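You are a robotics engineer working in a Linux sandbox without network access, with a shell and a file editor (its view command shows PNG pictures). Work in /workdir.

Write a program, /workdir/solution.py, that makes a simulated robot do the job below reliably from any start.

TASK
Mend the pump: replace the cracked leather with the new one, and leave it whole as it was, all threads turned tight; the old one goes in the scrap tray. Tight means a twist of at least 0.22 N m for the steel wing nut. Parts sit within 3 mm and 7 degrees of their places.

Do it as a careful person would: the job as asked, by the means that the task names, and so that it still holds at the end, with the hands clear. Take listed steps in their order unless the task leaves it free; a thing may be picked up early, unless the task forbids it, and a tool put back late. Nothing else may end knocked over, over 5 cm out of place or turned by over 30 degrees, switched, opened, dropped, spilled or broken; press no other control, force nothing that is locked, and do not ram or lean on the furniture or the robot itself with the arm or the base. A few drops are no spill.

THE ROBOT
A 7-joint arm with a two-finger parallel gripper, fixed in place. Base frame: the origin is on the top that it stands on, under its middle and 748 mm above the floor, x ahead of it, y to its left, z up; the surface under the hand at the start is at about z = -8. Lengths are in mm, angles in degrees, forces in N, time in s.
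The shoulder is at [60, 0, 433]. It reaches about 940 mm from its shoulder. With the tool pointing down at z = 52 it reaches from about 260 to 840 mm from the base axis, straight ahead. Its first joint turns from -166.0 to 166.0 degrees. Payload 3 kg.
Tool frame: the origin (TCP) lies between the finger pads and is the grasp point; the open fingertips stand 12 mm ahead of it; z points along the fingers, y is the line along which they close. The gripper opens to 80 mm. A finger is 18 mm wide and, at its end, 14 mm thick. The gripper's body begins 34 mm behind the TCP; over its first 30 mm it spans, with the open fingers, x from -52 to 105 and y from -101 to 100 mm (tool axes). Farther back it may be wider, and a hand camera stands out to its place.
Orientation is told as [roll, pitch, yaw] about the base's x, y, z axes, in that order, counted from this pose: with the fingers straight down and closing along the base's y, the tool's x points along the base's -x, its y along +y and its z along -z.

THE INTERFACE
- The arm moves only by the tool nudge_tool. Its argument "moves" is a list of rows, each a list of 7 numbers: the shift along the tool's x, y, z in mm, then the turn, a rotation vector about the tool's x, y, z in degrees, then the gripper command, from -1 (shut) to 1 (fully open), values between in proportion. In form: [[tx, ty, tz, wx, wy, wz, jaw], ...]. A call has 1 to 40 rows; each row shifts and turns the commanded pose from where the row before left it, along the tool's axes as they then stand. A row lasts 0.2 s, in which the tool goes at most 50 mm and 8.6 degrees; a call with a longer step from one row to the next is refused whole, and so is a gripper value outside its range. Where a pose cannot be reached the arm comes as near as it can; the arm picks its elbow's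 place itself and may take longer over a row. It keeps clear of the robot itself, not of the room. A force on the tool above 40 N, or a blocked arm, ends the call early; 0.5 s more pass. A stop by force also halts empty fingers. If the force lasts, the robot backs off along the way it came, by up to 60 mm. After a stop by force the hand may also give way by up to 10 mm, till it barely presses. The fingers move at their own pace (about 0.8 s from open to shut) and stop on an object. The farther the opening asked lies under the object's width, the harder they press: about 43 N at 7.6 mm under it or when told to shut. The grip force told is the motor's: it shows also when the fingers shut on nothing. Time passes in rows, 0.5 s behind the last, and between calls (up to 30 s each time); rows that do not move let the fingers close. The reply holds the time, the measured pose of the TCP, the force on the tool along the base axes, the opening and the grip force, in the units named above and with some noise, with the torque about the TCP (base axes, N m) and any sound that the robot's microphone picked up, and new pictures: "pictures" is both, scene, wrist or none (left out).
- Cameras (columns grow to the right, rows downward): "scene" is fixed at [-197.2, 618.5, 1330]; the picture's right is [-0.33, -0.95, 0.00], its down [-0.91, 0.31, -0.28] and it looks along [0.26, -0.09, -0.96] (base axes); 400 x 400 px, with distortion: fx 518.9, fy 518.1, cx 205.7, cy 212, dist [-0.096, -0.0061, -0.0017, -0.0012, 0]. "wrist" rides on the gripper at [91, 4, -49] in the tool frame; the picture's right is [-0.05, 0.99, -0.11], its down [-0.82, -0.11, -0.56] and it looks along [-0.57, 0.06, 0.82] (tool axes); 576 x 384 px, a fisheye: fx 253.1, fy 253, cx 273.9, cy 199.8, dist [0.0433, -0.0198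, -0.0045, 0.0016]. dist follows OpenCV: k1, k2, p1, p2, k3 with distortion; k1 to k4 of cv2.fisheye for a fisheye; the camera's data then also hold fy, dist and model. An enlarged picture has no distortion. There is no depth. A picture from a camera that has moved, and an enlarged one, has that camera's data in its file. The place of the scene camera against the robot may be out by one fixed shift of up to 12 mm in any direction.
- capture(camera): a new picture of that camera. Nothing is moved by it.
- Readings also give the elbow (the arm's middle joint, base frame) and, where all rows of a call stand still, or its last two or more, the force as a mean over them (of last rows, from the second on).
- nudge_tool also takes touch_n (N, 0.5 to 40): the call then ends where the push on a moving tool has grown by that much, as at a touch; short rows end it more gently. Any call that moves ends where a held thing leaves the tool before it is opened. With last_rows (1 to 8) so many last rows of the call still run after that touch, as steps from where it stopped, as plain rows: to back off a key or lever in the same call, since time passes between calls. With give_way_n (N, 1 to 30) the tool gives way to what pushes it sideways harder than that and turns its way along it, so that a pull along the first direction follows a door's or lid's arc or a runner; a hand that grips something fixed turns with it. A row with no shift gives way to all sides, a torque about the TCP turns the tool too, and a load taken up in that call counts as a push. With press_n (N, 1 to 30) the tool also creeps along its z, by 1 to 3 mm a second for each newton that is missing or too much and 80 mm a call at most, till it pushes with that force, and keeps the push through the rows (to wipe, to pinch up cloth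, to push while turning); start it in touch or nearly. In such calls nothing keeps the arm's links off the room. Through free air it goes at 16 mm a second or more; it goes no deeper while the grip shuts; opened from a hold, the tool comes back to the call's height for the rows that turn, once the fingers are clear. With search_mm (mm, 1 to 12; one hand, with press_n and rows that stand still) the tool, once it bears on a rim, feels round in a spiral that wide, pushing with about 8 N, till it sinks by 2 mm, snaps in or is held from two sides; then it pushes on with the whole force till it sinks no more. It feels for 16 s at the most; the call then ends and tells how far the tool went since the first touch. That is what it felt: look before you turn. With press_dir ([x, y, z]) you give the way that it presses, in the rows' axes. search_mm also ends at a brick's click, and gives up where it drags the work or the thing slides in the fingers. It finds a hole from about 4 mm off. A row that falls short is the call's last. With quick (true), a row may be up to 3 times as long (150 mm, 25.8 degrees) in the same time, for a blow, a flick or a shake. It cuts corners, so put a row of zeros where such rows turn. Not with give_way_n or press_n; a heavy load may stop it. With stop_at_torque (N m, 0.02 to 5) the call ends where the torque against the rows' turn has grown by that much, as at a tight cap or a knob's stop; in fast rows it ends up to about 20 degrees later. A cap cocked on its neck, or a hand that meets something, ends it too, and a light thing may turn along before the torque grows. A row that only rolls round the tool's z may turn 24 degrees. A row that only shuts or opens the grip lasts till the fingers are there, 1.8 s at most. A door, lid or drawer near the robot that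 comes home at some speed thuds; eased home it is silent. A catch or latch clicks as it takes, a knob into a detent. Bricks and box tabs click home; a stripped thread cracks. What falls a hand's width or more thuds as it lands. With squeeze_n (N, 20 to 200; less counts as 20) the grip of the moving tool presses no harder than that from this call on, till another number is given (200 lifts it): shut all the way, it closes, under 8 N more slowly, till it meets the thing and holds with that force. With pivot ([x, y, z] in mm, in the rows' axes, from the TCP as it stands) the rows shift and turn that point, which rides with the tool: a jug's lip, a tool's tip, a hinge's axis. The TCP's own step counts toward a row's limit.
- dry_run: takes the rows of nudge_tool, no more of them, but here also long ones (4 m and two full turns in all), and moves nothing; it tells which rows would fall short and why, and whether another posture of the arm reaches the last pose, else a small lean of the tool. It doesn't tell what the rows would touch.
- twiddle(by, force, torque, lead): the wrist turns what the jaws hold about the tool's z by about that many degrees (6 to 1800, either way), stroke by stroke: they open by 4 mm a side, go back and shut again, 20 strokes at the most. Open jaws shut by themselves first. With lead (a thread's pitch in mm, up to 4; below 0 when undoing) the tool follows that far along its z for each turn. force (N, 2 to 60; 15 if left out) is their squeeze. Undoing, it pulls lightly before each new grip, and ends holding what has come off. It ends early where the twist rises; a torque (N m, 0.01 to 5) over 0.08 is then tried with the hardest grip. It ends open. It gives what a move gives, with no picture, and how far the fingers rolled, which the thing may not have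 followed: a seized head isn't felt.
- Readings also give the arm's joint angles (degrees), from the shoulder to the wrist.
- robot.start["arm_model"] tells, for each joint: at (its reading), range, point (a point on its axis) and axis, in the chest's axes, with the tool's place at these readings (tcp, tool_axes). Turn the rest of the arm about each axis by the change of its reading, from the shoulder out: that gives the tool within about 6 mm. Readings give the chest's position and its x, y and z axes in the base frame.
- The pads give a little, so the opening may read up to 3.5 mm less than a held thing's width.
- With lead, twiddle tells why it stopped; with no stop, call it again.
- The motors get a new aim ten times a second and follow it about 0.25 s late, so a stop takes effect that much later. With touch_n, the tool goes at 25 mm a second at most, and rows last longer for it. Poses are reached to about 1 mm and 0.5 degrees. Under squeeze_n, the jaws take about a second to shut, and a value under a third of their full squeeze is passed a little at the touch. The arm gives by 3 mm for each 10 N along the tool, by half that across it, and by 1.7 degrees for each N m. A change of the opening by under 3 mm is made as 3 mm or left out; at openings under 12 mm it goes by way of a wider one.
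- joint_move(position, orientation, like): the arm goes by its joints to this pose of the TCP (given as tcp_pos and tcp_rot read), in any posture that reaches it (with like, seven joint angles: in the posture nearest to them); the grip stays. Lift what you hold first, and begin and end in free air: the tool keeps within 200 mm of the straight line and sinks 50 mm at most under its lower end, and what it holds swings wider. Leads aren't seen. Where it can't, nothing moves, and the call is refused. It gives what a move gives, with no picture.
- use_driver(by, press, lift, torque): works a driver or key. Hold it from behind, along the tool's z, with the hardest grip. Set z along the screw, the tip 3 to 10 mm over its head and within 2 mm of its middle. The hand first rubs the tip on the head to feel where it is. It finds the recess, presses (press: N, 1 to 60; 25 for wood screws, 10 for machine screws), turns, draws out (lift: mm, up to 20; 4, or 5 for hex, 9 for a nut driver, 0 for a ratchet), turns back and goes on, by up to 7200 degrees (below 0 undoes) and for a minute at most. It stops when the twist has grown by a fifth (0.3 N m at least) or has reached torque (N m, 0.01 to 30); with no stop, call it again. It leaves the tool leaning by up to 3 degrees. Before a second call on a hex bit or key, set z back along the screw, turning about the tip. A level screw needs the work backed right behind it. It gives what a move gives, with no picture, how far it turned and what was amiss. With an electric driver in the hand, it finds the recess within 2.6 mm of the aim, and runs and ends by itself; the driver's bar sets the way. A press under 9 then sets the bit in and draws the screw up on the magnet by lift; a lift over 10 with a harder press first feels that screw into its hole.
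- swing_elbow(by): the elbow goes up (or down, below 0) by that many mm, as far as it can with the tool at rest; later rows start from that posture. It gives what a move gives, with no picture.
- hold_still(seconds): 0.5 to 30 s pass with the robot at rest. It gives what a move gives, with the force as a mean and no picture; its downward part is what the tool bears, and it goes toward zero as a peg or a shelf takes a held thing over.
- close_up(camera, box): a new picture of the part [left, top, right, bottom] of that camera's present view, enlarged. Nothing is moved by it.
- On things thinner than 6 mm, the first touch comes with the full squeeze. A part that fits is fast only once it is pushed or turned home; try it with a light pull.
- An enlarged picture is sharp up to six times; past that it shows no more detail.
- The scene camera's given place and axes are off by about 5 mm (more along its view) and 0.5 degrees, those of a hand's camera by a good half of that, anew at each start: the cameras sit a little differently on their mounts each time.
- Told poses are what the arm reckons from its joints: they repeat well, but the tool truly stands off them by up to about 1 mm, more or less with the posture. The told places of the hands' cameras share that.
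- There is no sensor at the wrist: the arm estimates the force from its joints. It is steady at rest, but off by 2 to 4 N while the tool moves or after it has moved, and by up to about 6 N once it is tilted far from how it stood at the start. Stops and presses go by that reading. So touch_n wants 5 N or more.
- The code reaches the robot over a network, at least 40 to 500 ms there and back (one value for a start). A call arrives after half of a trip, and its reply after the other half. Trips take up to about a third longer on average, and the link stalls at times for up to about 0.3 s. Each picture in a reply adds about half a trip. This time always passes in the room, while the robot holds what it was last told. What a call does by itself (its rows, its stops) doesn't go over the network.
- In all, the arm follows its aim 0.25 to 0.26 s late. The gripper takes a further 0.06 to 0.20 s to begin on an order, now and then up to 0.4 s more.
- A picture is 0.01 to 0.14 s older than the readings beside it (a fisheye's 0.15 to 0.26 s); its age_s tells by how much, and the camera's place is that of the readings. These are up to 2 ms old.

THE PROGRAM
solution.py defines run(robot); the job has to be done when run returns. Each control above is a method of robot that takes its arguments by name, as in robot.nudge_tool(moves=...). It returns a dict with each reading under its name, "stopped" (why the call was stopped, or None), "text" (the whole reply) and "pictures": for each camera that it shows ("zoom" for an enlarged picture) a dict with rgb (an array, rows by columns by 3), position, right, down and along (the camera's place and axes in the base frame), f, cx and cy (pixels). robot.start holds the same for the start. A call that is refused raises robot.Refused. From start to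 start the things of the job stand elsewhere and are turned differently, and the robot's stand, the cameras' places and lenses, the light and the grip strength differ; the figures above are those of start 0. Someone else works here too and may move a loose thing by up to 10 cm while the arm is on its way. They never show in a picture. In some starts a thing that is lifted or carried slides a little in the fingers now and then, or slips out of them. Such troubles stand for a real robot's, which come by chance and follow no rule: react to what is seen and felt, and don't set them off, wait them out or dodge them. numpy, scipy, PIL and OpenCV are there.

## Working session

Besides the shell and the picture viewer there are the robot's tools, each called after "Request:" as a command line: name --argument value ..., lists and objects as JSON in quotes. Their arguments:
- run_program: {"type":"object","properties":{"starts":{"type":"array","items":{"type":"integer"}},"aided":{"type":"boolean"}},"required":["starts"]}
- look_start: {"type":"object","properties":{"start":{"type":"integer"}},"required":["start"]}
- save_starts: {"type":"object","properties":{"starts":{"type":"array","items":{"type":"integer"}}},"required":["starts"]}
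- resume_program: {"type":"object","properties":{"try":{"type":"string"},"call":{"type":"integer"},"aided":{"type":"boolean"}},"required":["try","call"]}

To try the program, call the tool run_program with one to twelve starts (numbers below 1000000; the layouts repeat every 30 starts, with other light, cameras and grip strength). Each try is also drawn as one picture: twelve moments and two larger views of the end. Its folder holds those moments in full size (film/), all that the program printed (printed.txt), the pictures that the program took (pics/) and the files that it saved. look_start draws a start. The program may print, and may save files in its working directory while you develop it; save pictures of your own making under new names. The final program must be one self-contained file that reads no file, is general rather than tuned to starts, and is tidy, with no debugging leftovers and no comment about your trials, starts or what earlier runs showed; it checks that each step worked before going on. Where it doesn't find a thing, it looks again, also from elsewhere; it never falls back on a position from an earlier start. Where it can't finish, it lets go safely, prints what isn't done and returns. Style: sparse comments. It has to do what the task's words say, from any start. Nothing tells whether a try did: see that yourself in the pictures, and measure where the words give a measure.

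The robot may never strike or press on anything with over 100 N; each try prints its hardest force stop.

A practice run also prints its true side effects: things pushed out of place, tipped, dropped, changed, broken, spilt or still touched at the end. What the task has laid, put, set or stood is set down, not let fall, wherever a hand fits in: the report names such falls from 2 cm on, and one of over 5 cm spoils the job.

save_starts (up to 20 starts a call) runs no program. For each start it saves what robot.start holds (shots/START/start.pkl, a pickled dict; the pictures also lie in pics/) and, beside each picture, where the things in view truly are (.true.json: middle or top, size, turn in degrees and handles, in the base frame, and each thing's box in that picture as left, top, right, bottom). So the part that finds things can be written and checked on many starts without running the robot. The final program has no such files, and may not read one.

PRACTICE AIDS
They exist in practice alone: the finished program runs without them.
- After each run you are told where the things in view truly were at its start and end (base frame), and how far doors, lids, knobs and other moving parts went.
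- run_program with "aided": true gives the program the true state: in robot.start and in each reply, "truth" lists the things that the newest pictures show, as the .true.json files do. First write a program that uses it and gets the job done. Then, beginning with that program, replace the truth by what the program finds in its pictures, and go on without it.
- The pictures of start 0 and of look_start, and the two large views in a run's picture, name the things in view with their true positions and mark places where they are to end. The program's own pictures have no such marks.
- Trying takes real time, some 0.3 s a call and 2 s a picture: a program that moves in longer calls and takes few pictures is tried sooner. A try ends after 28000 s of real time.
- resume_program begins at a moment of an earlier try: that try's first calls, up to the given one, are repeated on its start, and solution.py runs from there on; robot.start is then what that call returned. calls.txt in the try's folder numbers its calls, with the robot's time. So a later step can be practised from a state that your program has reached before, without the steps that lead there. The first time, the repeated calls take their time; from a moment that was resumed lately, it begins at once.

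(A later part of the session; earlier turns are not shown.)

Request:
run_program --starts '[2010,2041,2073,2104,2136,2167,2199,2231,2263,2295,2329,2369]'

```text
start 2010: the program ran to its end; ended at 1635 s after 823 calls; force stops 0; side effects: none; picture: runs/040_start2010/film.png
truly, at the start (base frame, mm): hand pump foot middle [203.0, 494.0, 60.0], turned -89.0 degrees; new leather middle [172.0, 183.0, 11.0], turned -84.0 degrees; brass pump barrel middle [190.0, 493.0, 70.0], turned -89.0 degrees; blue pump head middle [173.0, 493.0, 130.0], turned -89.0 degrees; steel wing nut middle [189.0, 547.0, 127.0], turned -89.0 degrees; steel wing nut middle [191.0, 440.0, 127.0], turned -89.0 degrees; scrap top [135.0, 694.0, -4.0], turned -51.0 degrees
truly, at the end (base frame, mm): hand pump foot middle [203.0, 494.0, 60.0], turned -89.0 degrees; brass pump barrel middle [191.0, 494.0, 69.0], turned -89.0 degrees; blue pump head middle [173.0, 494.0, 130.0], turned -89.0 degrees; steel wing nut middle [189.0, 547.0, 126.0], turned 95.0 degrees; steel wing nut middle [191.0, 439.0, 126.0], turned -37.0 degrees; cracked leather middle [134.0, 696.0, 6.0], turned -89.0 degrees; scrap top [135.0, 694.0, -4.0], turned -51.0 degrees; scrap tray middle [135.0, 694.0, 6.0], turned -51.0 degrees; hand pump leaflet middle [446.0, 431.0, 124.0], turned -93.0 degrees
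The pump is mended: new leather in, both wing nuts tight, the cracked leather in the scrap tray.

start 2041: the program ran to its end; ended at 1425 s after 919 calls; force stops 0; side effects: none; picture: runs/040_start2041/film.png
truly, at the start (base frame, mm): hand pump foot middle [225.0, 459.0, 63.0], turned -126.0 degrees; new leather middle [-11.0, 255.0, 14.0], turned -134.0 degrees; brass pump barrel middle [214.0, 467.0, 73.0], turned -126.0 degrees; blue pump head middle [201.0, 477.0, 133.0], turned -126.0 degrees; steel wing nut middle [246.0, 510.0, 130.0], turned -126.0 degrees; steel wing nut middle [183.0, 423.0, 130.0], turned -126.0 degrees; scrap top [386.0, 601.0, -1.0], turned -121.0 degrees; hand pump leaflet middle [486.0, 312.0, 128.0], turned -158.0 degrees; scrap tray middle [386.0, 601.0, 9.0], turned -121.0 degrees
truly, at the end (base frame, mm): hand pump foot middle [225.0, 459.0, 63.0], turned -126.0 degrees; brass pump barrel middle [215.0, 467.0, 73.0], turned -126.0 degrees; blue pump head middle [201.0, 478.0, 133.0], turned -126.0 degrees; steel wing nut middle [246.0, 510.0, 129.0], turned 16.0 degrees; steel wing nut middle [183.0, 423.0, 130.0], turned -140.0 degrees; cracked leather middle [388.0, 600.0, 9.0], turned -126.0 degrees; scrap top [386.0, 601.0, -1.0], turned -121.0 degrees; scrap tray middle [386.0, 601.0, 9.0], turned -121.0 degrees; hand pump leaflet middle [486.0, 312.0, 128.0], turned -158.0 degrees
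The pump is mended: new leather in, both wing nuts tight, the cracked leather in the scrap tray.

start 2073: the program ran to its end; ended at 1606 s after 929 calls; force stops 0; side effects: none; picture: runs/040_start2073/film.png
truly, at the start (base frame, mm): hand pump foot middle [171.0, 490.0, 63.0], turned -141.0 degrees; new leather middle [-74.0, 302.0, 12.0], turned -136.0 degrees; brass pump barrel middle [163.0, 501.0, 73.0], turned -141.0 degrees; blue pump head middle [152.0, 515.0, 136.0], turned -142.0 degrees; steel wing nut middle [207.0, 536.0, 132.0], turned -141.0 degrees; steel wing nut middle [119.0, 466.0, 132.0], turned -141.0 degrees; scrap top [298.0, 621.0, -4.0], turned -141.0 degrees; hand pump leaflet middle [382.0, 319.0, 124.0], turned -121.0 degrees; scrap tray middle [298.0, 621.0, 5.0], turned -141.0 degrees
truly, at the end (base frame, mm): hand pump foot middle [172.0, 490.0, 63.0], turned -141.0 degrees; brass pump barrel middle [163.0, 501.0, 73.0], turned -141.0 degrees; blue pump head middle [152.0, 515.0, 136.0], turned -141.0 degrees; steel wing nut middle [207.0, 536.0, 132.0], turned -23.0 degrees; steel wing nut middle [119.0, 466.0, 132.0], turned 151.0 degrees; cracked leather middle [297.0, 620.0, 6.0], turned -141.0 degrees; scrap top [298.0, 621.0, -4.0], turned -141.0 degrees; scrap tray middle [298.0, 621.0, 5.0], turned -141.0 degrees; hand pump leaflet middle [382.0, 319.0, 124.0], turned -121.0 degrees
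The pump is mended: new leather in, both wing nuts tight, the cracked leather in the scrap tray.

start 2104: the program ran to its end; ended at 1463 s after 935 calls; force stops 0; side effects: none; picture: runs/040_start2104/film.png
truly, at the start (base frame, mm): hand pump foot middle [389.0, -276.0, 70.0], turned 129.0 degrees; new leather middle [228.0, -21.0, 15.0], turned 130.0 degrees; brass pump barrel middle [400.0, -267.0, 81.0], turned 129.0 degrees; blue pump head middle [414.0, -255.0, 147.0], turned 129.0 degrees; steel wing nut middle [437.0, -312.0, 143.0], turned 129.0 degrees; steel wing nut middle [362.0, -221.0, 143.0], turned 129.0 degrees; scrap top [548.0, -423.0, 0.0], turned 122.0 degrees; hand pump leaflet middle [210.0, -446.0, 128.0], turned 121.0 degrees; spares board middle [228.0, -21.0, 0.0], turned 130.0 degrees; scrap tray middle [548.0, -423.0, 11.0], turned 122.0 degrees
truly, at the end (base frame, mm): hand pump foot middle [389.0, -276.0, 70.0], turned 129.0 degrees; brass pump barrel middle [399.0, -267.0, 81.0], turned 129.0 degrees; blue pump head middle [414.0, -256.0, 146.0], turned 130.0 degrees; steel wing nut middle [437.0, -312.0, 142.0], turned -163.0 degrees; steel wing nut middle [362.0, -221.0, 143.0], turned 35.0 degrees; cracked leather middle [546.0, -423.0, 11.0], turned 130.0 degrees; scrap top [548.0, -423.0, 0.0], turned 122.0 degrees; scrap tray middle [548.0, -423.0, 11.0], turned 122.0 degrees; hand pump leaflet middle [210.0, -446.0, 128.0], turned 121.0 degrees
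The pump is mended: new leather in, both wing nuts tight, the cracked leather in the scrap tray.

start 2136: the program ran to its end; ended at 1608 s after 983 calls; force stops 0; side effects: none; picture: runs/040_start2136/film.png
truly, at the start (base frame, mm): hand pump foot middle [553.0, 132.0, 64.0], turned -157.0 degrees; new leather middle [300.0, -29.0, 14.0], turned -134.0 degrees; brass pump barrel middle [548.0, 145.0, 74.0], turned -157.0 degrees; blue pump head middle [541.0, 160.0, 135.0], turned -157.0 degrees; steel wing nut middle [598.0, 166.0, 132.0], turned -157.0 degrees; steel wing nut middle [498.0, 123.0, 132.0], turned -157.0 degrees; scrap top [701.0, 349.0, -1.0], turned -148.0 degrees
truly, at the end (base frame, mm): hand pump foot middle [553.0, 132.0, 64.0], turned -157.0 degrees; brass pump barrel middle [549.0, 145.0, 74.0], turned -158.0 degrees; blue pump head middle [542.0, 161.0, 135.0], turned -158.0 degrees; steel wing nut middle [598.0, 166.0, 131.0], turned 39.0 degrees; steel wing nut middle [498.0, 123.0, 132.0], turned -121.0 degrees; cracked leather middle [700.0, 349.0, 10.0], turned -157.0 degrees; scrap top [701.0, 349.0, -1.0], turned -148.0 degrees; hand pump leaflet middle [739.0, 3.0, 128.0], turned -135.0 degrees; scrap tray middle [701.0, 349.0, 9.0], turned -148.0 degrees
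The pump is mended: new leather in, both wing nuts tight, the cracked leather in the scrap tray.

start 2167: the program ran to its end; ended at 1214 s after 806 calls; force stops 0; side effects: none; picture: runs/040_start2167/film.png
truly, at the start (base frame, mm): hand pump foot middle [493.0, 197.0, 72.0], turned 172.0 degrees; new leather middle [187.0, 251.0, 13.0], turned 178.0 degrees; brass pump barrel middle [495.0, 212.0, 83.0], turned 172.0 degrees; blue pump head middle [498.0, 232.0, 153.0], turned 172.0 degrees; steel wing nut middle [557.0, 204.0, 149.0], turned 172.0 degrees; steel wing nut middle [433.0, 221.0, 149.0], turned 172.0 degrees; scrap top [725.0, 203.0, -4.0], turned 156.0 degrees; hand pump leaflet middle [534.0, -54.0, 125.0], turned 165.0 degrees
truly, at the end (base frame, mm): hand pump foot middle [493.0, 197.0, 72.0], turned 172.0 degrees; brass pump barrel middle [495.0, 213.0, 83.0], turned 176.0 degrees; blue pump head middle [498.0, 232.0, 153.0], turned 172.0 degrees; steel wing nut middle [557.0, 203.0, 148.0], turned -118.0 degrees; steel wing nut middle [433.0, 221.0, 149.0], turned -28.0 degrees; cracked leather middle [726.0, 204.0, 8.0], turned 172.0 degrees; scrap top [725.0, 203.0, -4.0], turned 156.0 degrees; hand pump leaflet middle [534.0, -54.0, 125.0], turned 165.0 degrees; scrap tray middle [725.0, 203.0, 5.0], turned 156.0 degrees
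The pump is mended: new leather in, both wing nuts tight, the cracked leather in the scrap tray.

start 2199: the program ran to its end; ended at 1212 s after 816 calls; force stops 0; side effects: none; picture: runs/040_start2199/film.png
truly, at the start (base frame, mm): hand pump foot middle [73.0, -569.0, 70.0], turned 126.0 degrees; new leather middle [-58.0, -284.0, 12.0], turned 128.0 degrees; brass pump barrel middle [85.0, -560.0, 81.0], turned 126.0 degrees; blue pump head middle [101.0, -548.0, 151.0], turned 126.0 degrees; steel wing nut middle [121.0, -610.0, 147.0], turned 126.0 degrees; steel wing nut middle [48.0, -509.0, 147.0], turned 126.0 degrees; scrap top [264.0, -738.0, -5.0], turned 152.0 degrees; hand pump leaflet middle [-162.0, -657.0, 123.0], turned 124.0 degrees
truly, at the end (base frame, mm): hand pump foot middle [73.0, -568.0, 70.0], turned 126.0 degrees; brass pump barrel middle [84.0, -560.0, 81.0], turned 128.0 degrees; blue pump head middle [100.0, -548.0, 151.0], turned 125.0 degrees; steel wing nut middle [122.0, -610.0, 146.0], turned 41.0 degrees; steel wing nut middle [48.0, -509.0, 146.0], turned -156.0 degrees; cracked leather middle [265.0, -738.0, 7.0], turned 126.0 degrees; scrap top [264.0, -738.0, -5.0], turned 152.0 degrees; scrap tray middle [264.0, -738.0, 6.0], turned 152.0 degrees; hand pump leaflet middle [-162.0, -657.0, 123.0], turned 124.0 degrees
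The pump is mended: new leather in, both wing nuts tight, the cracked leather in the scrap tray.

start 2231: the program ran to its end; ended at 1970 s after 1057 calls; force stops 0; side effects: none; picture: runs/040_start2231/film.png
truly, at the start (base frame, mm): hand pump foot middle [464.0, 25.0, 72.0], turned 172.0 degrees; new leather middle [175.0, 107.0, 14.0], turned 178.0 degrees; brass pump barrel middle [466.0, 40.0, 83.0], turned 172.0 degrees; blue pump head middle [469.0, 59.0, 152.0], turned 172.0 degrees; steel wing nut middle [527.0, 31.0, 148.0], turned 172.0 degrees; steel wing nut middle [405.0, 48.0, 148.0], turned 172.0 degrees; scrap top [713.0, 70.0, -2.0], turned -174.0 degrees
truly, at the end (base frame, mm): hand pump foot middle [464.0, 25.0, 72.0], turned 172.0 degrees; brass pump barrel middle [466.0, 39.0, 83.0], turned -116.0 degrees; blue pump head middle [468.0, 58.0, 152.0], turned 173.0 degrees; steel wing nut middle [527.0, 31.0, 147.0], turned 158.0 degrees; steel wing nut middle [405.0, 48.0, 148.0], turned 4.0 degrees; cracked leather middle [709.0, 78.0, 9.0], turned 172.0 degrees; scrap top [713.0, 70.0, -2.0], turned -174.0 degrees; hand pump leaflet middle [433.0, -187.0, 126.0], turned 175.0 degrees; scrap tray middle [713.0, 70.0, 7.0], turned -174.0 degrees
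The pump is mended: new leather in, both wing nuts tight, the cracked leather in the scrap tray.

start 2263: the program ran to its end; ended at 1287 s after 875 calls; force stops 0; side effects: none; picture: runs/040_start2263/film.png
truly, at the start (base frame, mm): hand pump foot middle [174.0, 468.0, 64.0], turned -121.0 degrees; new leather middle [-49.0, 272.0, 12.0], turned -131.0 degrees; brass pump barrel middle [162.0, 475.0, 74.0], turned -121.0 degrees; blue pump head middle [147.0, 485.0, 137.0], turned -121.0 degrees; steel wing nut middle [192.0, 523.0, 134.0], turned -121.0 degrees; steel wing nut middle [133.0, 427.0, 134.0], turned -121.0 degrees; scrap top [335.0, 631.0, -3.0], turned -152.0 degrees; hand pump leaflet middle [457.0, 352.0, 126.0], turned -141.0 degrees
truly, at the end (base frame, mm): hand pump foot middle [174.0, 468.0, 64.0], turned -122.0 degrees; brass pump barrel middle [162.0, 476.0, 74.0], turned -121.0 degrees; blue pump head middle [147.0, 485.0, 137.0], turned -121.0 degrees; steel wing nut middle [192.0, 523.0, 133.0], turned -70.0 degrees; steel wing nut middle [133.0, 427.0, 133.0], turned -34.0 degrees; cracked leather middle [336.0, 628.0, 8.0], turned -122.0 degrees; scrap top [335.0, 631.0, -3.0], turned -152.0 degrees; scrap tray middle [335.0, 631.0, 7.0], turned -152.0 degrees; hand pump leaflet middle [457.0, 352.0, 126.0], turned -141.0 degrees
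The pump is mended: new leather in, both wing nuts tight, the cracked leather in the scrap tray.

start 2295: the program ran to its end; ended at 1605 s after 986 calls; force stops 0; side effects: none; picture: runs/040_start2295/film.png
truly, at the start (base frame, mm): hand pump foot middle [219.0, 465.0, 70.0], turned -134.0 degrees; new leather middle [-21.0, 285.0, 15.0], turned -136.0 degrees; brass pump barrel middle [209.0, 475.0, 80.0], turned -134.0 degrees; blue pump head middle [195.0, 488.0, 146.0], turned -134.0 degrees; steel wing nut middle [249.0, 518.0, 142.0], turned -134.0 degrees; steel wing nut middle [168.0, 432.0, 142.0], turned -134.0 degrees; scrap top [362.0, 639.0, -1.0], turned -145.0 degrees; hand pump leaflet middle [375.0, 323.0, 127.0], turned -139.0 degrees
truly, at the end (base frame, mm): hand pump foot middle [219.0, 465.0, 70.0], turned -134.0 degrees; brass pump barrel middle [209.0, 475.0, 80.0], turned -134.0 degrees; blue pump head middle [195.0, 488.0, 146.0], turned -134.0 degrees; steel wing nut middle [249.0, 518.0, 142.0], turned 176.0 degrees; steel wing nut middle [168.0, 432.0, 142.0], turned 26.0 degrees; cracked leather middle [364.0, 639.0, 10.0], turned -133.0 degrees; scrap top [362.0, 639.0, -1.0], turned -145.0 degrees; hand pump leaflet middle [375.0, 323.0, 127.0], turned -139.0 degrees; scrap tray middle [362.0, 639.0, 10.0], turned -145.0 degrees
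The pump is mended: new leather in, both wing nuts tight, the cracked leather in the scrap tray.

start 2329: the program ran to its end; ended at 1325 s after 862 calls; force stops 0; side effects: none; picture: runs/040_start2329/film.png
truly, at the start (base frame, mm): hand pump foot middle [185.0, 448.0, 70.0], turned -118.0 degrees; new leather middle [-74.0, 257.0, 12.0], turned -129.0 degrees; brass pump barrel middle [172.0, 455.0, 81.0], turned -118.0 degrees; blue pump head middle [155.0, 464.0, 149.0], turned -118.0 degrees; steel wing nut middle [200.0, 509.0, 146.0], turned -118.0 degrees; steel wing nut middle [143.0, 401.0, 146.0], turned -118.0 degrees; scrap top [296.0, 644.0, -4.0], turned -106.0 degrees; hand pump leaflet middle [344.0, 287.0, 124.0], turned -131.0 degrees
truly, at the end (base frame, mm): hand pump foot middle [185.0, 448.0, 70.0], turned -118.0 degrees; brass pump barrel middle [172.0, 455.0, 80.0], turned -117.0 degrees; blue pump head middle [155.0, 465.0, 149.0], turned -118.0 degrees; steel wing nut middle [200.0, 509.0, 145.0], turned 170.0 degrees; steel wing nut middle [143.0, 400.0, 145.0], turned 116.0 degrees; cracked leather middle [296.0, 643.0, 7.0], turned -118.0 degrees; scrap top [296.0, 644.0, -4.0], turned -106.0 degrees; hand pump leaflet middle [344.0, 287.0, 124.0], turned -131.0 degrees; scrap tray middle [296.0, 644.0, 5.0], turned -106.0 degrees
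The pump is mended: new leather in, both wing nuts tight, the cracked leather in the scrap tray.

start 2369: the program ran to its end; ended at 1576 s after 995 calls; force stops 0; side effects: none; picture: runs/040_start2369/film.png
truly, at the start (base frame, mm): hand pump foot middle [110.0, 454.0, 67.0], turned -136.0 degrees; new leather middle [-109.0, 241.0, 14.0], turned -130.0 degrees; brass pump barrel middle [101.0, 464.0, 77.0], turned -136.0 degrees; blue pump head middle [88.0, 477.0, 142.0], turned -136.0 degrees; steel wing nut middle [142.0, 504.0, 139.0], turned -136.0 degrees; steel wing nut middle [59.0, 424.0, 138.0], turned -136.0 degrees; scrap top [241.0, 644.0, -2.0], turned -151.0 degrees; hand pump leaflet middle [382.0, 270.0, 126.0], turned -109.0 degrees
truly, at the end (base frame, mm): hand pump foot middle [110.0, 454.0, 67.0], turned -136.0 degrees; brass pump barrel middle [101.0, 464.0, 77.0], turned 89.0 degrees; blue pump head middle [88.0, 477.0, 142.0], turned -136.0 degrees; steel wing nut middle [142.0, 504.0, 138.0], turned -115.0 degrees; steel wing nut middle [59.0, 424.0, 138.0], turned -112.0 degrees; cracked leather middle [241.0, 643.0, 9.0], turned -136.0 degrees; scrap top [241.0, 644.0, -2.0], turned -151.0 degrees; scrap tray middle [241.0, 644.0, 9.0], turned -151.0 degrees; hand pump leaflet middle [382.0, 270.0, 126.0], turned -109.0 degrees
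The pump is mended: new leather in, both wing nuts tight, the cracked leather in the scrap tray.
```

```bash
cd /workdir && cmp solution.py /tmp/solution_040.py && echo same && wc -l solution.py && ls runs | tail -14 && for d in runs/040_*; do echo "$d calls=$(wc -l < $d/calls.txt) captures=$(grep -c capture $d/calls.txt) printed: $(cat $d/printed.txt | tr '\n' '|' | cut -c1-300)"; done; ls runs/040_2231
```

```text
same
1688 solution.py
039_start172
039_start176
040_start2010
040_start2041
040_start2073
040_start2104
040_start2136
040_start2167
040_start2199
040_start2231
040_start2263
040_start2295
040_start2329
040_start2369
runs/040_start2010 calls=823 captures=6 printed: The pump is mended: new leather in, both wing nuts tight, the cracked leather in the scrap tray.|
runs/040_start2041 calls=919 captures=6 printed: The pump is mended: new leather in, both wing nuts tight, the cracked leather in the scrap tray.|
runs/040_start2073 calls=928 captures=6 printed: The pump is mended: new leather in, both wing nuts tight, the cracked leather in the scrap tray.|
runs/040_start2104 calls=935 captures=9 printed: The pump is mended: new leather in, both wing nuts tight, the cracked leather in the scrap tray.|
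runs/040_start2136 calls=983 captures=6 printed: The pump is mended: new leather in, both wing nuts tight, the cracked leather in the scrap tray.|
runs/040_start2167 calls=806 captures=6 printed: The pump is mended: new leather in, both wing nuts tight, the cracked leather in the scrap tray.|
runs/040_start2199 calls=816 captures=6 printed: The pump is mended: new leather in, both wing nuts tight, the cracked leather in the scrap tray.|
runs/040_start2231 calls=1057 captures=12 printed: The pump is mended: new leather in, both wing nuts tight, the cracked leather in the scrap tray.|
runs/040_start2263 calls=856 captures=6 printed: The pump is mended: new leather in, both wing nuts tight, the cracked leather in the scrap tray.|
runs/040_start2295 calls=986 captures=6 printed: The pump is mended: new leather in, both wing nuts tight, the cracked leather in the scrap tray.|
runs/040_start2329 calls=857 captures=6 printed: The pump is mended: new leather in, both wing nuts tight, the cracked leather in the scrap tray.|
runs/040_start2369 calls=994 captures=9 printed: The pump is mended: new leather in, both wing nuts tight, the cracked leather in the scrap tray.|ls: cannot access 'runs/040_2231': No such file or directory
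```

```bash
cd /workdir && grep -n "#" solution.py | head -80; grep -n "open(\|truth\|pickle\|np.load\|imwrite\|\.save" solution.py
```

```text
88:# ---------------------------------------------------------------- shapes
231:# ---------------------------------------------------------------- the things
232:# Nominal sizes; the real ones are measured as a scale. Each part has its origin under its axis.
331:# ---------------------------------------------------------------- pictures
440:# ---------------------------------------------------------------- finding shapes in pictures
613:# ---------------------------------------------------------------- the arm
786:# ---------------------------------------------------------------- the cameras
837:# ---------------------------------------------------------------- what stands where
934:# ---------------------------------------------------------------- getting about and looking
944:    HINT, KNOWN, FOUND, SURE = 0.36, 0.55, 0.68, 0.85  # shares of a thing's usual support
952:        self.ghosts = []  # where a lost thing may be standing in the hand's way
1082:            pose = pose @ Pose(2 * BARREL.middle, turn([180, 0, 0]))  # both ends are alike: take the handier
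1124:# ---------------------------------------------------------------- taking and putting
1126:# tool: the tool's pose against the thing; plain: held where it is meant to be, so that it can be stood up and fitted.
1132:    # How far the hand leans and how it is shifted, from the plainest hold to the one for the tightest corner.
1364:# ---------------------------------------------------------------- the job
1368:    TIGHT = 0.42  # N m: the 0.22 asked for, and a margin for the arm's torque reading
```

```bash
cd /workdir && ls runs/040_start2231 runs/040_start2231/film | head -40; for s in 2104 2231 2369; do echo == $s; grep -n "capture" runs/040_start$s/calls.txt | cut -c1-140; done; echo; sed -n 1,5p runs/040_start2231/calls.txt | cut -c1-250
```

```text
runs/040_start2231:
calls.txt
film
film.png
pics
printed.txt
solution.py

runs/040_start2231/film:
00_0s.png
01_65s.png
02_118s.png
03_200s.png
04_310s.png
05_489s.png
06_674s.png
07_878s.png
08_1084s.png
09_1340s.png
10_1654s.png
11_1970s.png
== 2104
1:1 0.1 s capture
5:5 11.1 s capture
8:8 14.7 s capture
11:11 18.2 s capture
14:14 21.7 s capture
442:442 732.7 s capture
681:681 1069.5 s capture
684:684 1076.0 s capture
687:687 1079.5 s capture
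== 2231
1:1 0.2 s capture
5:5 11.7 s capture
8:8 16.3 s capture
11:11 20.8 s capture
14:14 25.3 s capture
478:478 923.7 s capture
571:571 1073.8 s capture
574:574 1079.8 s capture
577:577 1084.3 s capture
640:640 1200.6 s capture
643:643 1206.7 s capture
646:646 1211.0 s capture
== 2369
1:1 0.1 s capture
5:5 9.8 s capture
8:8 13.3 s capture
11:11 16.8 s capture
14:14 20.2 s capture
470:470 773.8 s capture
473:473 778.9 s capture
476:476 782.3 s capture
550:550 911.6 s capture

1 0.2 s capture
2 1.9 s nudge_tool
3 3.0 s nudge_tool
4 11.4 s nudge_tool
5 11.7 s capture
```

```bash
cd /workdir && sed -n 1364,1688p solution.py
```

```text
# ---------------------------------------------------------------- the job

class Repair(Handler):
    PITCH, BACKLASH, SNUG, TRIES = 1.28, 36.0, -120.0, 12
    TIGHT = 0.42  # N m: the 0.22 asked for, and a margin for the arm's torque reading

    def __init__(self, robot):
        super().__init__(robot)
        self.lookouts = itertools.cycle((None, 70, 0, -70))
        self.threads = {}
        self.lost = []

    def sight_pump(self):
        """The pump's rough pose; when asked again, the wrist camera helps, from another place each time."""
        arm, bearing = self.arm, next(self.lookouts)
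        views = [self.eyes.scene()]
        arm.set_jaws(40)
        arm.move(Pose(at_height(arm.aim.p, max(arm.aim.p[2], 340)), arm.aim.R))
        if bearing is not None:
            self.go(Pose(at_height(arm.shoulder + rz(bearing) @ [380, 0, 0], 420), hand_axes(bearing)))
            views = [self.eyes.scene(), self.picture()]
        points, places = table_grid(SLAB_TOP), []
        for view in views:
            tones, seen = view.plan(points, [(STAND, ORIGIN)])
            places += [p for p in blobs(points, tones[..., 2] - tones[..., 0], seen, 150) if 300 < norm(p) < 720][:6]
        poses = [Pose(at_height(p, -5), rz(yaw), s) for p in places for yaw in range(0, 180, 6) for s in (0.96, 1.04)]
        return search(views, PUMP, poses, grid_of(68, 4), 3.5)[0][1]

    def find_pump(self):
        """Measures the pump from all sides, and the wrist camera's mount with it; gives the wide pictures taken."""
        arm, eyes, bench = self.arm, self.eyes, self.bench
        pose = self.sight_pump()
        middle, wide, close = pose([0, 0, 90]), [], []
        for side in (-90, 0, 90, 180):
            self.go(eyes.vantage(middle, arm.bearing(middle) + side, 300))
            wide.append(self.picture())
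            close.append(eyes.wrist(pose(PUMP.probes), 25))
        fingers = eyes.find_mount()
        for view in close:
            view.camera = view.told @ eyes.mount
        spread = [5, 5, 5, 0.05, 0.05, 2, 0.03]
        poses = [Pose(pose.p, rz(pose.yaw + yaw), s) for yaw in range(-4, 5, 2) for s in np.linspace(0.93, 1.07, 6)]
        pump = locate(close, PUMP, poses, grid_of(27, 2.5, 9, 3), 2, spread, tries=3)
        mount = Guess(None, eyes.mount, [], [2, 2, 2, 0.3, 0.3, 0.3, 0])
        for nearer in ((), (135, -45)):
            for side in nearer:
                self.go(Pose(pump.pose([0, 0, KNOB_TOP]) + 32 * UP, hand_axes(arm.bearing(middle) + side)))
                close.append(eyes.wrist(pump.pose(PUMP.probes)))
            mount.views = wide + close + fingers.views
            fit([pump, fingers], [2, 2, 1.5, 1, 1], mount=mount)
            ways = [pump.pose, pump.pose.moved(spin=180 * UP)]
            pump = Guess(PUMP, search(close, PIPES, ways, grid_of(0, 1), 0.8, [(PUMP, pump.pose)])[0][1], close, spread)
            fit([pump, fingers], [1, 0.7, 0.5, 0.4], mount=mount)
            if pump.support < self.KNOWN * bench.foot.sharp:
                raise Trouble("the pump is not to be found")
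        eyes.mount = mount.pose
        bench.foot.set(pump.pose)
        for thing in (bench.old, bench.barrel, bench.head, *bench.nuts):
            thing.set(bench.seat(thing), bench.foot)
        return wide

    def find_things(self, views):
        """Places the leaflet, the new leather and the tray; gives those that the pictures leave in doubt."""
        bench, pump = self.bench, self.bench.foot.pose
        bench.table, others = TableMap(views, pump.p), [(PUMP, pump)]
        poses = [Pose(pump.p + pump.R @ [x, y, 0], rz(pump.yaw + yaw))
                 for x in (-180, -60, 60, 180) for y in (200, 310) for yaw in range(-44, 45, 4)]
        leaflet = locate(views, LEAFLET, poses, grid_of(84, 7), 6, [10, 10, 0, 0, 0, 4, 0], others)
        places = [p for p in bench.table.things(125) if 150 < norm(p - pump.p) < 520][:len(views) + 1]
        poses = [Pose(p + 9 * UP, pump.R, pump.s) for p in places]
        leather = locate(views, LEATHER, poses, grid_of(50, 2), 2, [3, 3, 1, 0, 0, 0, 0], others)
        places += [pump.p + pump.R @ [-220, y, 0] for y in (-100, 0, 100)]
        poses = [Pose(p, rz(yaw)) for p in places if norm(p - leather.pose.p) > 110 for yaw in range(0, 180, 8)]
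        pose = search(views[::2], TRAY, poses, grid_of(60, 4), 3.5, others)[0][1]
        poses = [pose.moved(spin=UP * (side + yaw)) for side in (0, 90) for yaw in (-3, 0, 3)]
        bench.tray.shape = max((tray_shape(x, y) for x in (62, 65.5, 69) for y in (52.5, 55.5, 58.5)),
                               key=lambda shape: search(views, shape, poses, grid_of(9, 1.5), 1.8, others)[0][0])
        tray = locate(views, bench.tray.shape, poses, grid_of(9, 1.5), 1.8, [3, 3, 0, 0, 0, 3, 0.02], others)
        found = {bench.leaflet: leaflet, bench.new: leather, bench.tray: tray}
        for thing, guess in found.items():
            thing.set(guess.pose)
        return [thing for thing in (bench.new, bench.tray) if found[thing].support < 0.28]

    def survey(self):
        views = self.find_pump()
        for side in (1, -1, 0):
            missing = self.find_things(views)
            if not missing:
                return
            beside = self.bench.foot.pose([side * 240, -40, 0])
            views += [self.picture() for turned in (0, 120) if side and self.visit(beside, 360, turned)]
        raise Trouble(f"the {missing[0].name} is not to be found")

    def stroke(self, nut, most, spin, torque):
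        """Turns a nut as far as the wrist goes, the open fingers against its wings.

        Gives how far it turned, whether it ran free, and the twist that it bore at the end."""
        arm, pose, way = self.arm, nut.pose, np.sign(most)
        last = arm.bearing(pose.p) - arm.mid_twist + way * 120
        room = 90 + (way * (last - pose.yaw) - 90) % 180
        low = max(self.bench.foot.pose([0, 0, KNOB_TOP])[2] - 31, pose([0, 0, 11.6])[2] + 13.5)
        start = Pose(at_height(pose.p, low), hand_axes(last - way * room))
        over = Pose(pose([0, 0, 22]) + 15 * UP, start.R)
        if norm(arm.aim.p - over.p) > 5:
            self.go(Pose(over.p, hand_axes(hand_yaw(arm.aim))))
        arm.roll(arm.wrist_twist(arm.aim) - arm.wrist_twist(over))
        if not arm.ease_to(start):
            arm.move(over)
            raise Trouble(f"the fingers do not get between the wings of the {nut.name}")
        idle = arm.torque
        free = (arm.roll(way * min(room, abs(most) + self.BACKLASH), spin, stop_at_torque=torque)
                or arm.roll(way * 20, 2, stop_at_torque=torque))
        borne = arm.torque
        turned = way * max(0, abs(arm.wrist_twist(start) - arm.wrist_twist(arm.pose)) - self.BACKLASH)
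        nut.offset = nut.offset.moved(UP * self.PITCH * turned / 360, UP * turned)
        eased = hand_axes(hand_yaw(arm.pose) - way * 16)
        if not arm.move(Pose(start.p, eased), Pose(over.p, eased)):
            arm.move(Pose(over.p, eased))
        return turned, free, way * ((idle + arm.torque) / 2 - borne)

    def turn_nut(self, nut, angle, spin=22.0, torque=0.45):
        """Turns a nut counter-clockwise by that angle, stroke by stroke; False if it stops short."""
        way, free = np.sign(angle), True
        while free and way * angle > 6:
            turned, free, _ = self.stroke(nut, angle, spin, torque)
            angle -= turned
        return free

    def see_in_pump(self, thing, **options):
        foot_views, views = self.look_twice(self.bench.foot, thing)
        self.confirm(self.bench.foot, foot_views, turns=range(-6, 7, 2))
        self.confirm(thing, views, reach=4, rise=4, **options)
        return views

    def see_nut(self, nut):
        """Looks at a nut on its stud; gives by how many degrees it is undone."""
        self.arm.set_jaws(30)
        self.go(Pose(self.bench.seat(nut).p + 70 * UP, hand_axes(hand_yaw(self.arm.aim))))
        self.arm.set_jaws(20 * nut.pose.s, squeeze_n=20)
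        self.see_in_pump(nut, turns=range(-90, 90, 8))
        self.bench.seats[nut].p[:2] = nut.offset.p[:2]
        return 360 * (nut.offset.p[2] - NUT_SEAT) / self.PITCH

    def undo(self, nut):
        """Spins a nut part of the way, then goes on slowly and tries after each turn whether it lifts off."""
        self.rise()
        for _ in range(8):
            undone = self.see_nut(nut)
            if undone < 900:
                if self.turn_nut(nut, 30, 5, 1.4):
                    self.turn_nut(nut, 1130 - undone + wrap(undone - nut.offset.yaw + 30, 180))
                continue
            if not self.turn_nut(nut, 360 + wrap(20 - nut.offset.yaw, 180), 7):
                self.turn_nut(nut, -min(50, (nut.offset.yaw - 20) % 180), 5)
            height, self.threads[nut] = nut.pose.p[2], nut.pose.p[2] - self.bench.seat(nut).p[2]
            self.rise()
            self.take(nut, self.first_in_reach(nut, self.plain_grips(nut, nut.pose)))
            if self.lift(4, 6) and self.lift(8, 8):
                return
            self.let_go(height, self.bench.foot)
        raise Trouble(f"the {nut.name} does not come off")

    def run_down(self, nut):
        """Turns a nut nearly down to the head: tightened before the other is there, it would tip the head."""
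        for _ in range(8):
            left = self.see_nut(nut) - self.SNUG
            if left < 150:
                return
            if left > 600:
                self.turn_nut(nut, -min(900, left - 300))
            else:
                self.turn_nut(nut, -left, 7)
        raise Trouble(f"the {nut.name} does not run down its thread")

    def tighten(self, nut):
        self.rise()
        self.see_nut(nut)
        for _ in range(9):
            _, free, twist = self.stroke(nut, -360, 5, 0.5)
            if not free and self.see_nut(nut) < 300 and twist > self.TIGHT:
                return
        raise Trouble(f"the {nut.name} does not get tight")

    def size_up(self, thing):
        """Looks how a thing lies; False if it is the new leather and its cut is not made out."""
        views = []
        for turned in (0, 150) if thing is self.bench.new or not thing.carrier else ():
            views += self.look_round(thing, thing.pose(thing.shape.probes), 19, 250, [turned]) or [self.look(thing, 15)]
            self.confirm(thing, views, reach=12)
            if thing is not self.bench.new or self.see_cut(views):
                return True
        return not views

    def make_room(self, thing):
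        """Stands a loose part that hems the thing in farther off; False if there is none."""
        bench = self.bench
        for other in (bench.head, bench.barrel, *bench.nuts):
            near = other is not thing and norm(other.middle - thing.middle) < 2 * other.shape.radius + 25
            grip = near and not other.carrier and self.any_grip(other)
            if grip:
                self.take(other, grip)
                self.lift(8, 15)
                self.park(thing)
                return True
        return False

    def fetch(self, thing, target=None):
        """Takes a thing up, straight in the hand; where that can't be, it is first stood where there is room."""
        for _ in range(6):
            self.rise()
            fitting = self.size_up(thing) and self.first_in_reach(thing, self.plain_grips(thing, thing.pose, target))
            grip = fitting or self.any_grip(thing)
            if not grip and self.make_room(thing):
                continue
            height, carrier, stood = thing.pose.p[2], thing.carrier, thing.pose.tilt < 8
            self.take(thing, grip)
            if not self.lift(self.bench.depth(thing) + 6 if carrier else 8, 15):
                self.let_go(height, carrier)
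                raise Trouble(f"the {thing.name} is stuck")
            if fitting and stood and self.arm.aim.tilt > 175:
                return
            self.park()
        raise Trouble(f"the hand finds no grip on the {thing.name}")

    def see_cut(self, views):
        """Finds which way round the new leather lies; False if the pictures don't show it."""
        leather = self.bench.new
        pose = turn_by_cut(views, leather.pose) if leather.pose.tilt < 40 else None
        leather.set(pose or leather.pose, leather.carrier)
        return pose is not None

    def take_off(self, thing):
        if thing.carrier and thing.shape is NUT:
            self.undo(thing)
        else:
            self.fetch(thing)
        self.park()

    def scrap(self, thing):
        tray = self.bench.tray
        if norm(thing.pose.p - tray.pose.p) < 50 and not self.any_grip(thing):
            return
        self.fetch(thing)
        self.go(self.lifted_clear(Pose(tray.pose.p + 110 * UP, self.arm.aim.R)))
        self.confirm(tray, [self.picture()], reach=105, turns=range(-40, 41, 5))
        self.set_down(thing.resting(tray.pose([0, 0, 4]), upright(thing.pose.R)))

    def fit_part(self, thing):
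        bench = self.bench
        self.fetch(thing, bench.seat(thing))
        self.insert()
        views = self.see_in_pump(thing)
        if thing is bench.new:
            self.see_cut(views)
        off = bench.seat(thing).inverse() @ thing.pose
        if norm(off.p) > 2.5 or (abs(off.yaw) > 5 and thing is not bench.barrel):
            raise Trouble(f"the {thing.name} does not sit right")

    def fit_nut(self, nut):
        """Puts a nut on its stud, with the camera on the outer side, where the knob hides nothing."""
        self.fetch(nut)
        seat, foot = self.bench.seat(nut), self.bench.foot.pose
        twist = self.arm.wrist_twist(Pose(seat.p, hand_axes(heading(foot.p - seat.p))))
        yaw = heading(foot.p - seat.p) + twist - np.clip(twist, -145, 145)
        self.bench.seats[nut].R = rz(yaw - hand_yaw(self.arm.pose) + nut.pose.yaw - foot.yaw)
        self.insert(self.threads[nut])

    def steps(self):
        bench = self.bench
        first, second = bench.nuts
        work = [*[("take off", self.take_off, thing) for thing in (first, second, bench.head, bench.barrel)],
                ("scrap", self.scrap, bench.old),
                *[("fit", self.fit_part, thing) for thing in (bench.new, bench.barrel, bench.head)],
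                ("put on", self.fit_nut, first), ("run down", self.run_down, first),
                ("put on", self.fit_nut, second), ("run down", self.run_down, second),
                ("tighten", self.tighten, second), ("tighten", self.tighten, first), ("check", self.tighten, second)]
        return [("find the pump, the new leather and the tray", self.survey),
                *[(f"{verb} the {thing.name}", functools.partial(action, thing)) for verb, action, thing in work],
                ("take the hand away", self.rise)]

    def recover(self):
        """Empties the hand and finds what is lost, so that a step can begin again."""
        self.feel_load()
        self.rise()
        if self.load:
            self.park()
        while self.lost:
            self.seek(self.lost[0])
            self.lost.pop(0)

    def attempt(self, step):
        for count in range(self.TRIES):
            try:
                if count:
                    self.recover()
                return step()
            except (Trouble, self.arm.robot.Refused) as trouble:
                if isinstance(trouble, Lost) and trouble.thing not in self.lost:
                    self.lost.append(trouble.thing)
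                if count == self.TRIES - 1:
                    raise

    def stand_down(self):
        """Puts down what the hand holds, where it is if there is no better place, and takes the hand away."""
            if self.load:
                self.park()
            if self.load:
                self.lower(self.load.resting(at_height(self.load.middle, self.bench.level), self.load.pose.R))
                self.let_go(self.load.pose.p[2])
            self.rise()


def run(robot):
    repair = Repair(robot)
    steps = repair.steps()
    for done, (_, step) in enumerate(steps):
        try:
            repair.attempt(step)
        except Exception as trouble:
            repair.stand_down()
            print(f"Stopped: {trouble}. Not done: {'; '.join(name for name, _ in steps[done:])}.")
            return
    print("The pump is mended: new leather in, both wing nuts tight, the cracked leather in the scrap tray.")
```

View /workdir/runs/040_start2231/film.png

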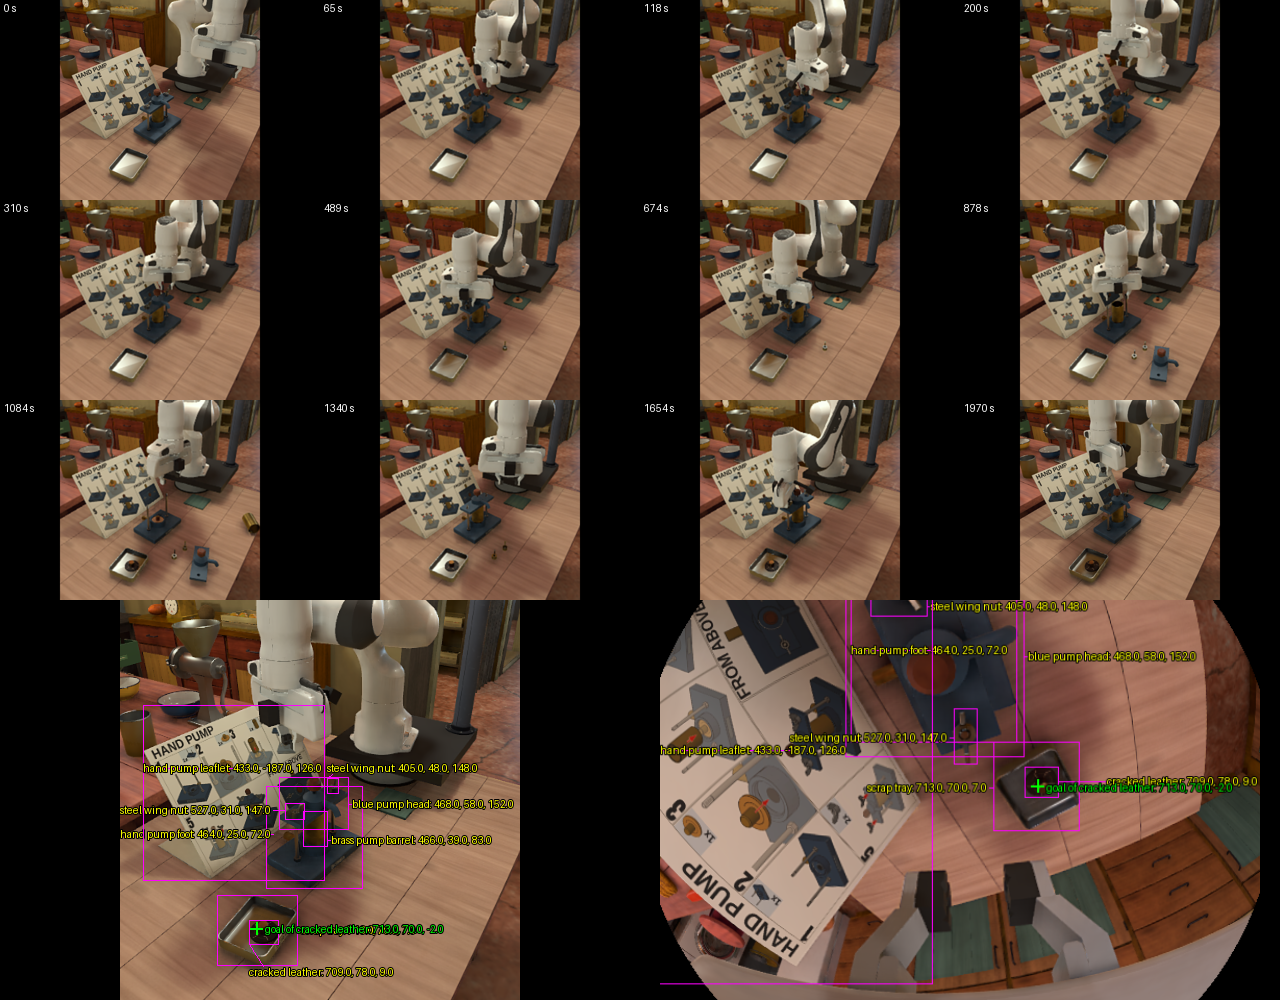

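```bash
cd /workdir && ls runs/040_start2231/pics | wc -l; ls runs/040_start2231/pics | head -20; sed -n 555,660p runs/040_start2231/calls.txt | awk '{printf "%s:%s:%s  ", $1,$2,$4} END{print ""}'; echo; sed -n 440,500p runs/040_start2369/calls.txt | awk '{printf "%s:%s:%s  ", $1,$2,$4} END{print ""}'; echo; sed -n 655,710p runs/040_start2104/calls.txt | awk '{printf "%s:%s:%s  ", $1,$2,$4} END{print ""}'
```

```text
406
000_scene.json
000_scene.png
000_wrist.json
000_wrist.png
001_scene.json
001_scene.png
006_wrist.json
006_wrist.png
007_zoom.json
007_zoom.png
009_wrist.json
009_wrist.png
010_zoom.json
010_zoom.png
013_wrist.json
013_wrist.png
014_zoom.json
014_zoom.png
017_wrist.json
017_wrist.png
555:1050.6:nudge_tool  556:1052.9:nudge_tool  557:1053.2:close_up  558:1054.6:nudge_tool  559:1056.3:nudge_tool  560:1058.2:nudge_tool  561:1060.0:nudge_tool  562:1061.7:nudge_tool  563:1063.7:nudge_tool  564:1064.9:nudge_tool  565:1066.0:nudge_tool  566:1067.7:nudge_tool  567:1069.4:nudge_tool  568:1071.4:nudge_tool  569:1071.8:dry_run  570:1073.5:nudge_tool  571:1073.8:capture  572:1074.3:dry_run  573:1079.5:nudge_tool  574:1079.8:capture  575:1080.5:dry_run  576:1083.9:nudge_tool  577:1084.3:capture  578:1085.4:dry_run  579:1089.4:nudge_tool  580:1089.8:close_up  581:1090.3:dry_run  582:1094.4:nudge_tool  583:1094.8:close_up  584:1104.9:dry_run  585:1107.5:nudge_tool  586:1107.9:close_up  587:1108.4:dry_run  588:1112.0:nudge_tool  589:1112.4:close_up  590:1114.5:dry_run  591:1118.8:nudge_tool  592:1119.3:close_up  593:1119.8:dry_run  594:1124.1:nudge_tool  595:1124.5:close_up  596:1133.8:dry_run  597:1135.4:nudge_tool  598:1135.7:close_up  599:1136.3:dry_run  600:1140.6:nudge_tool  601:1140.9:close_up  602:1144.8:nudge_tool  603:1145.3:dry_run  604:1147.1:nudge_tool  605:1147.5:close_up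  606:1152.3:nudge_tool  607:1154.3:joint_move  608:1154.7:dry_run  609:1155.8:nudge_tool  610:1158.9:nudge_tool  611:1159.3:close_up  612:1161.0:nudge_tool  613:1162.7:nudge_tool  614:1164.7:nudge_tool  615:1166.6:nudge_tool  616:1168.3:nudge_tool  617:1168.7:dry_run  618:1169.1:dry_run  619:1172.9:nudge_tool  620:1173.3:close_up  621:1174.7:nudge_tool  622:1176.0:nudge_tool  623:1178.8:nudge_tool  624:1180.5:nudge_tool  625:1181.6:nudge_tool  626:1182.9:nudge_tool  627:1184.5:nudge_tool  628:1184.9:close_up  629:1188.1:nudge_tool  630:1188.5:dry_run  631:1190.3:nudge_tool  632:1190.7:close_up  633:1191.4:dry_run  634:1192.5:nudge_tool  635:1195.0:nudge_tool  636:1195.4:close_up  637:1198.1:nudge_tool  638:1198.5:dry_run  639:1200.1:nudge_tool  640:1200.6:capture  641:1201.2:dry_run  642:1206.3:nudge_tool  643:1206.7:capture  644:1207.2:dry_run  645:1210.7:nudge_tool  646:1211.0:capture  647:1212.2:dry_run  648:1214.5:nudge_tool  649:1214.8:close_up  650:1215.4:dry_run  651:1219.7:nudge_tool  652:1220.1:close_up  653:1229.3:dry_run  654:1231.1:nudge_tool  655:1231.4:close_up  656:1232.0:dry_run  657:1236.3:nudge_tool  658:1236.7:close_up  659:1240.9:nudge_tool  660:1241.3:dry_run  

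440:741.1:nudge_tool  441:742.4:nudge_tool  442:743.2:nudge_tool  443:744.2:nudge_tool  444:745.6:nudge_tool  445:745.7:close_up  446:748.4:nudge_tool  447:748.5:dry_run  448:749.5:nudge_tool  449:752.2:nudge_tool  450:752.2:close_up  451:753.2:nudge_tool  452:754.5:nudge_tool  453:756.2:nudge_tool  454:757.9:nudge_tool  455:759.5:nudge_tool  456:759.6:dry_run  457:759.7:dry_run  458:760.8:nudge_tool  459:762.6:nudge_tool  460:762.8:dry_run  461:762.9:dry_run  462:765.6:nudge_tool  463:766.6:nudge_tool  464:767.5:nudge_tool  465:768.8:nudge_tool  466:770.2:nudge_tool  467:772.2:nudge_tool  468:772.3:dry_run  469:773.7:nudge_tool  470:773.8:capture  471:774.0:dry_run  472:778.8:nudge_tool  473:778.9:capture  474:779.0:dry_run  475:782.2:nudge_tool  476:782.3:capture  477:782.9:dry_run  478:786.5:nudge_tool  479:786.6:close_up  480:786.8:dry_run  481:791.2:nudge_tool  482:791.2:close_up  483:800.3:dry_run  484:800.4:dry_run  485:800.5:dry_run  486:807.9:nudge_tool  487:808.0:close_up  488:808.1:dry_run  489:808.3:dry_run  490:808.4:dry_run  491:812.8:nudge_tool  492:812.9:close_up  493:821.9:dry_run  494:825.9:nudge_tool  495:826.0:close_up  496:826.1:dry_run  497:830.1:nudge_tool  498:830.2:close_up  499:839.0:dry_run  500:840.4:nudge_tool  

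655:1030.1:close_up  656:1032.3:nudge_tool  657:1033.5:nudge_tool  658:1034.6:nudge_tool  659:1037.4:nudge_tool  660:1038.6:nudge_tool  661:1041.0:nudge_tool  662:1042.1:nudge_tool  663:1044.7:nudge_tool  664:1045.9:nudge_tool  665:1048.3:nudge_tool  666:1049.4:nudge_tool  667:1050.6:nudge_tool  668:1051.8:nudge_tool  669:1052.8:nudge_tool  670:1054.1:nudge_tool  671:1055.2:nudge_tool  672:1055.2:close_up  673:1055.4:close_up  674:1060.3:nudge_tool  675:1060.4:close_up  676:1060.6:close_up  677:1063.2:nudge_tool  678:1067.9:joint_move  679:1068.0:dry_run  680:1069.4:nudge_tool  681:1069.5:capture  682:1069.7:dry_run  683:1075.9:nudge_tool  684:1076.0:capture  685:1076.2:dry_run  686:1079.4:nudge_tool  687:1079.5:capture  688:1080.4:dry_run  689:1081.8:nudge_tool  690:1082.0:close_up  691:1082.2:dry_run  692:1086.2:nudge_tool  693:1086.3:close_up  694:1092.9:dry_run  695:1094.3:nudge_tool  696:1094.4:close_up  697:1094.6:dry_run  698:1098.6:nudge_tool  699:1098.7:close_up  700:1101.4:nudge_tool  701:1102.8:nudge_tool  702:1103.8:nudge_tool  703:1104.0:close_up  704:1104.1:close_up  705:1109.0:nudge_tool  706:1109.1:close_up  707:1109.3:close_up  708:1111.4:nudge_tool  709:1113.8:nudge_tool  710:1114.9:nudge_tool  
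```

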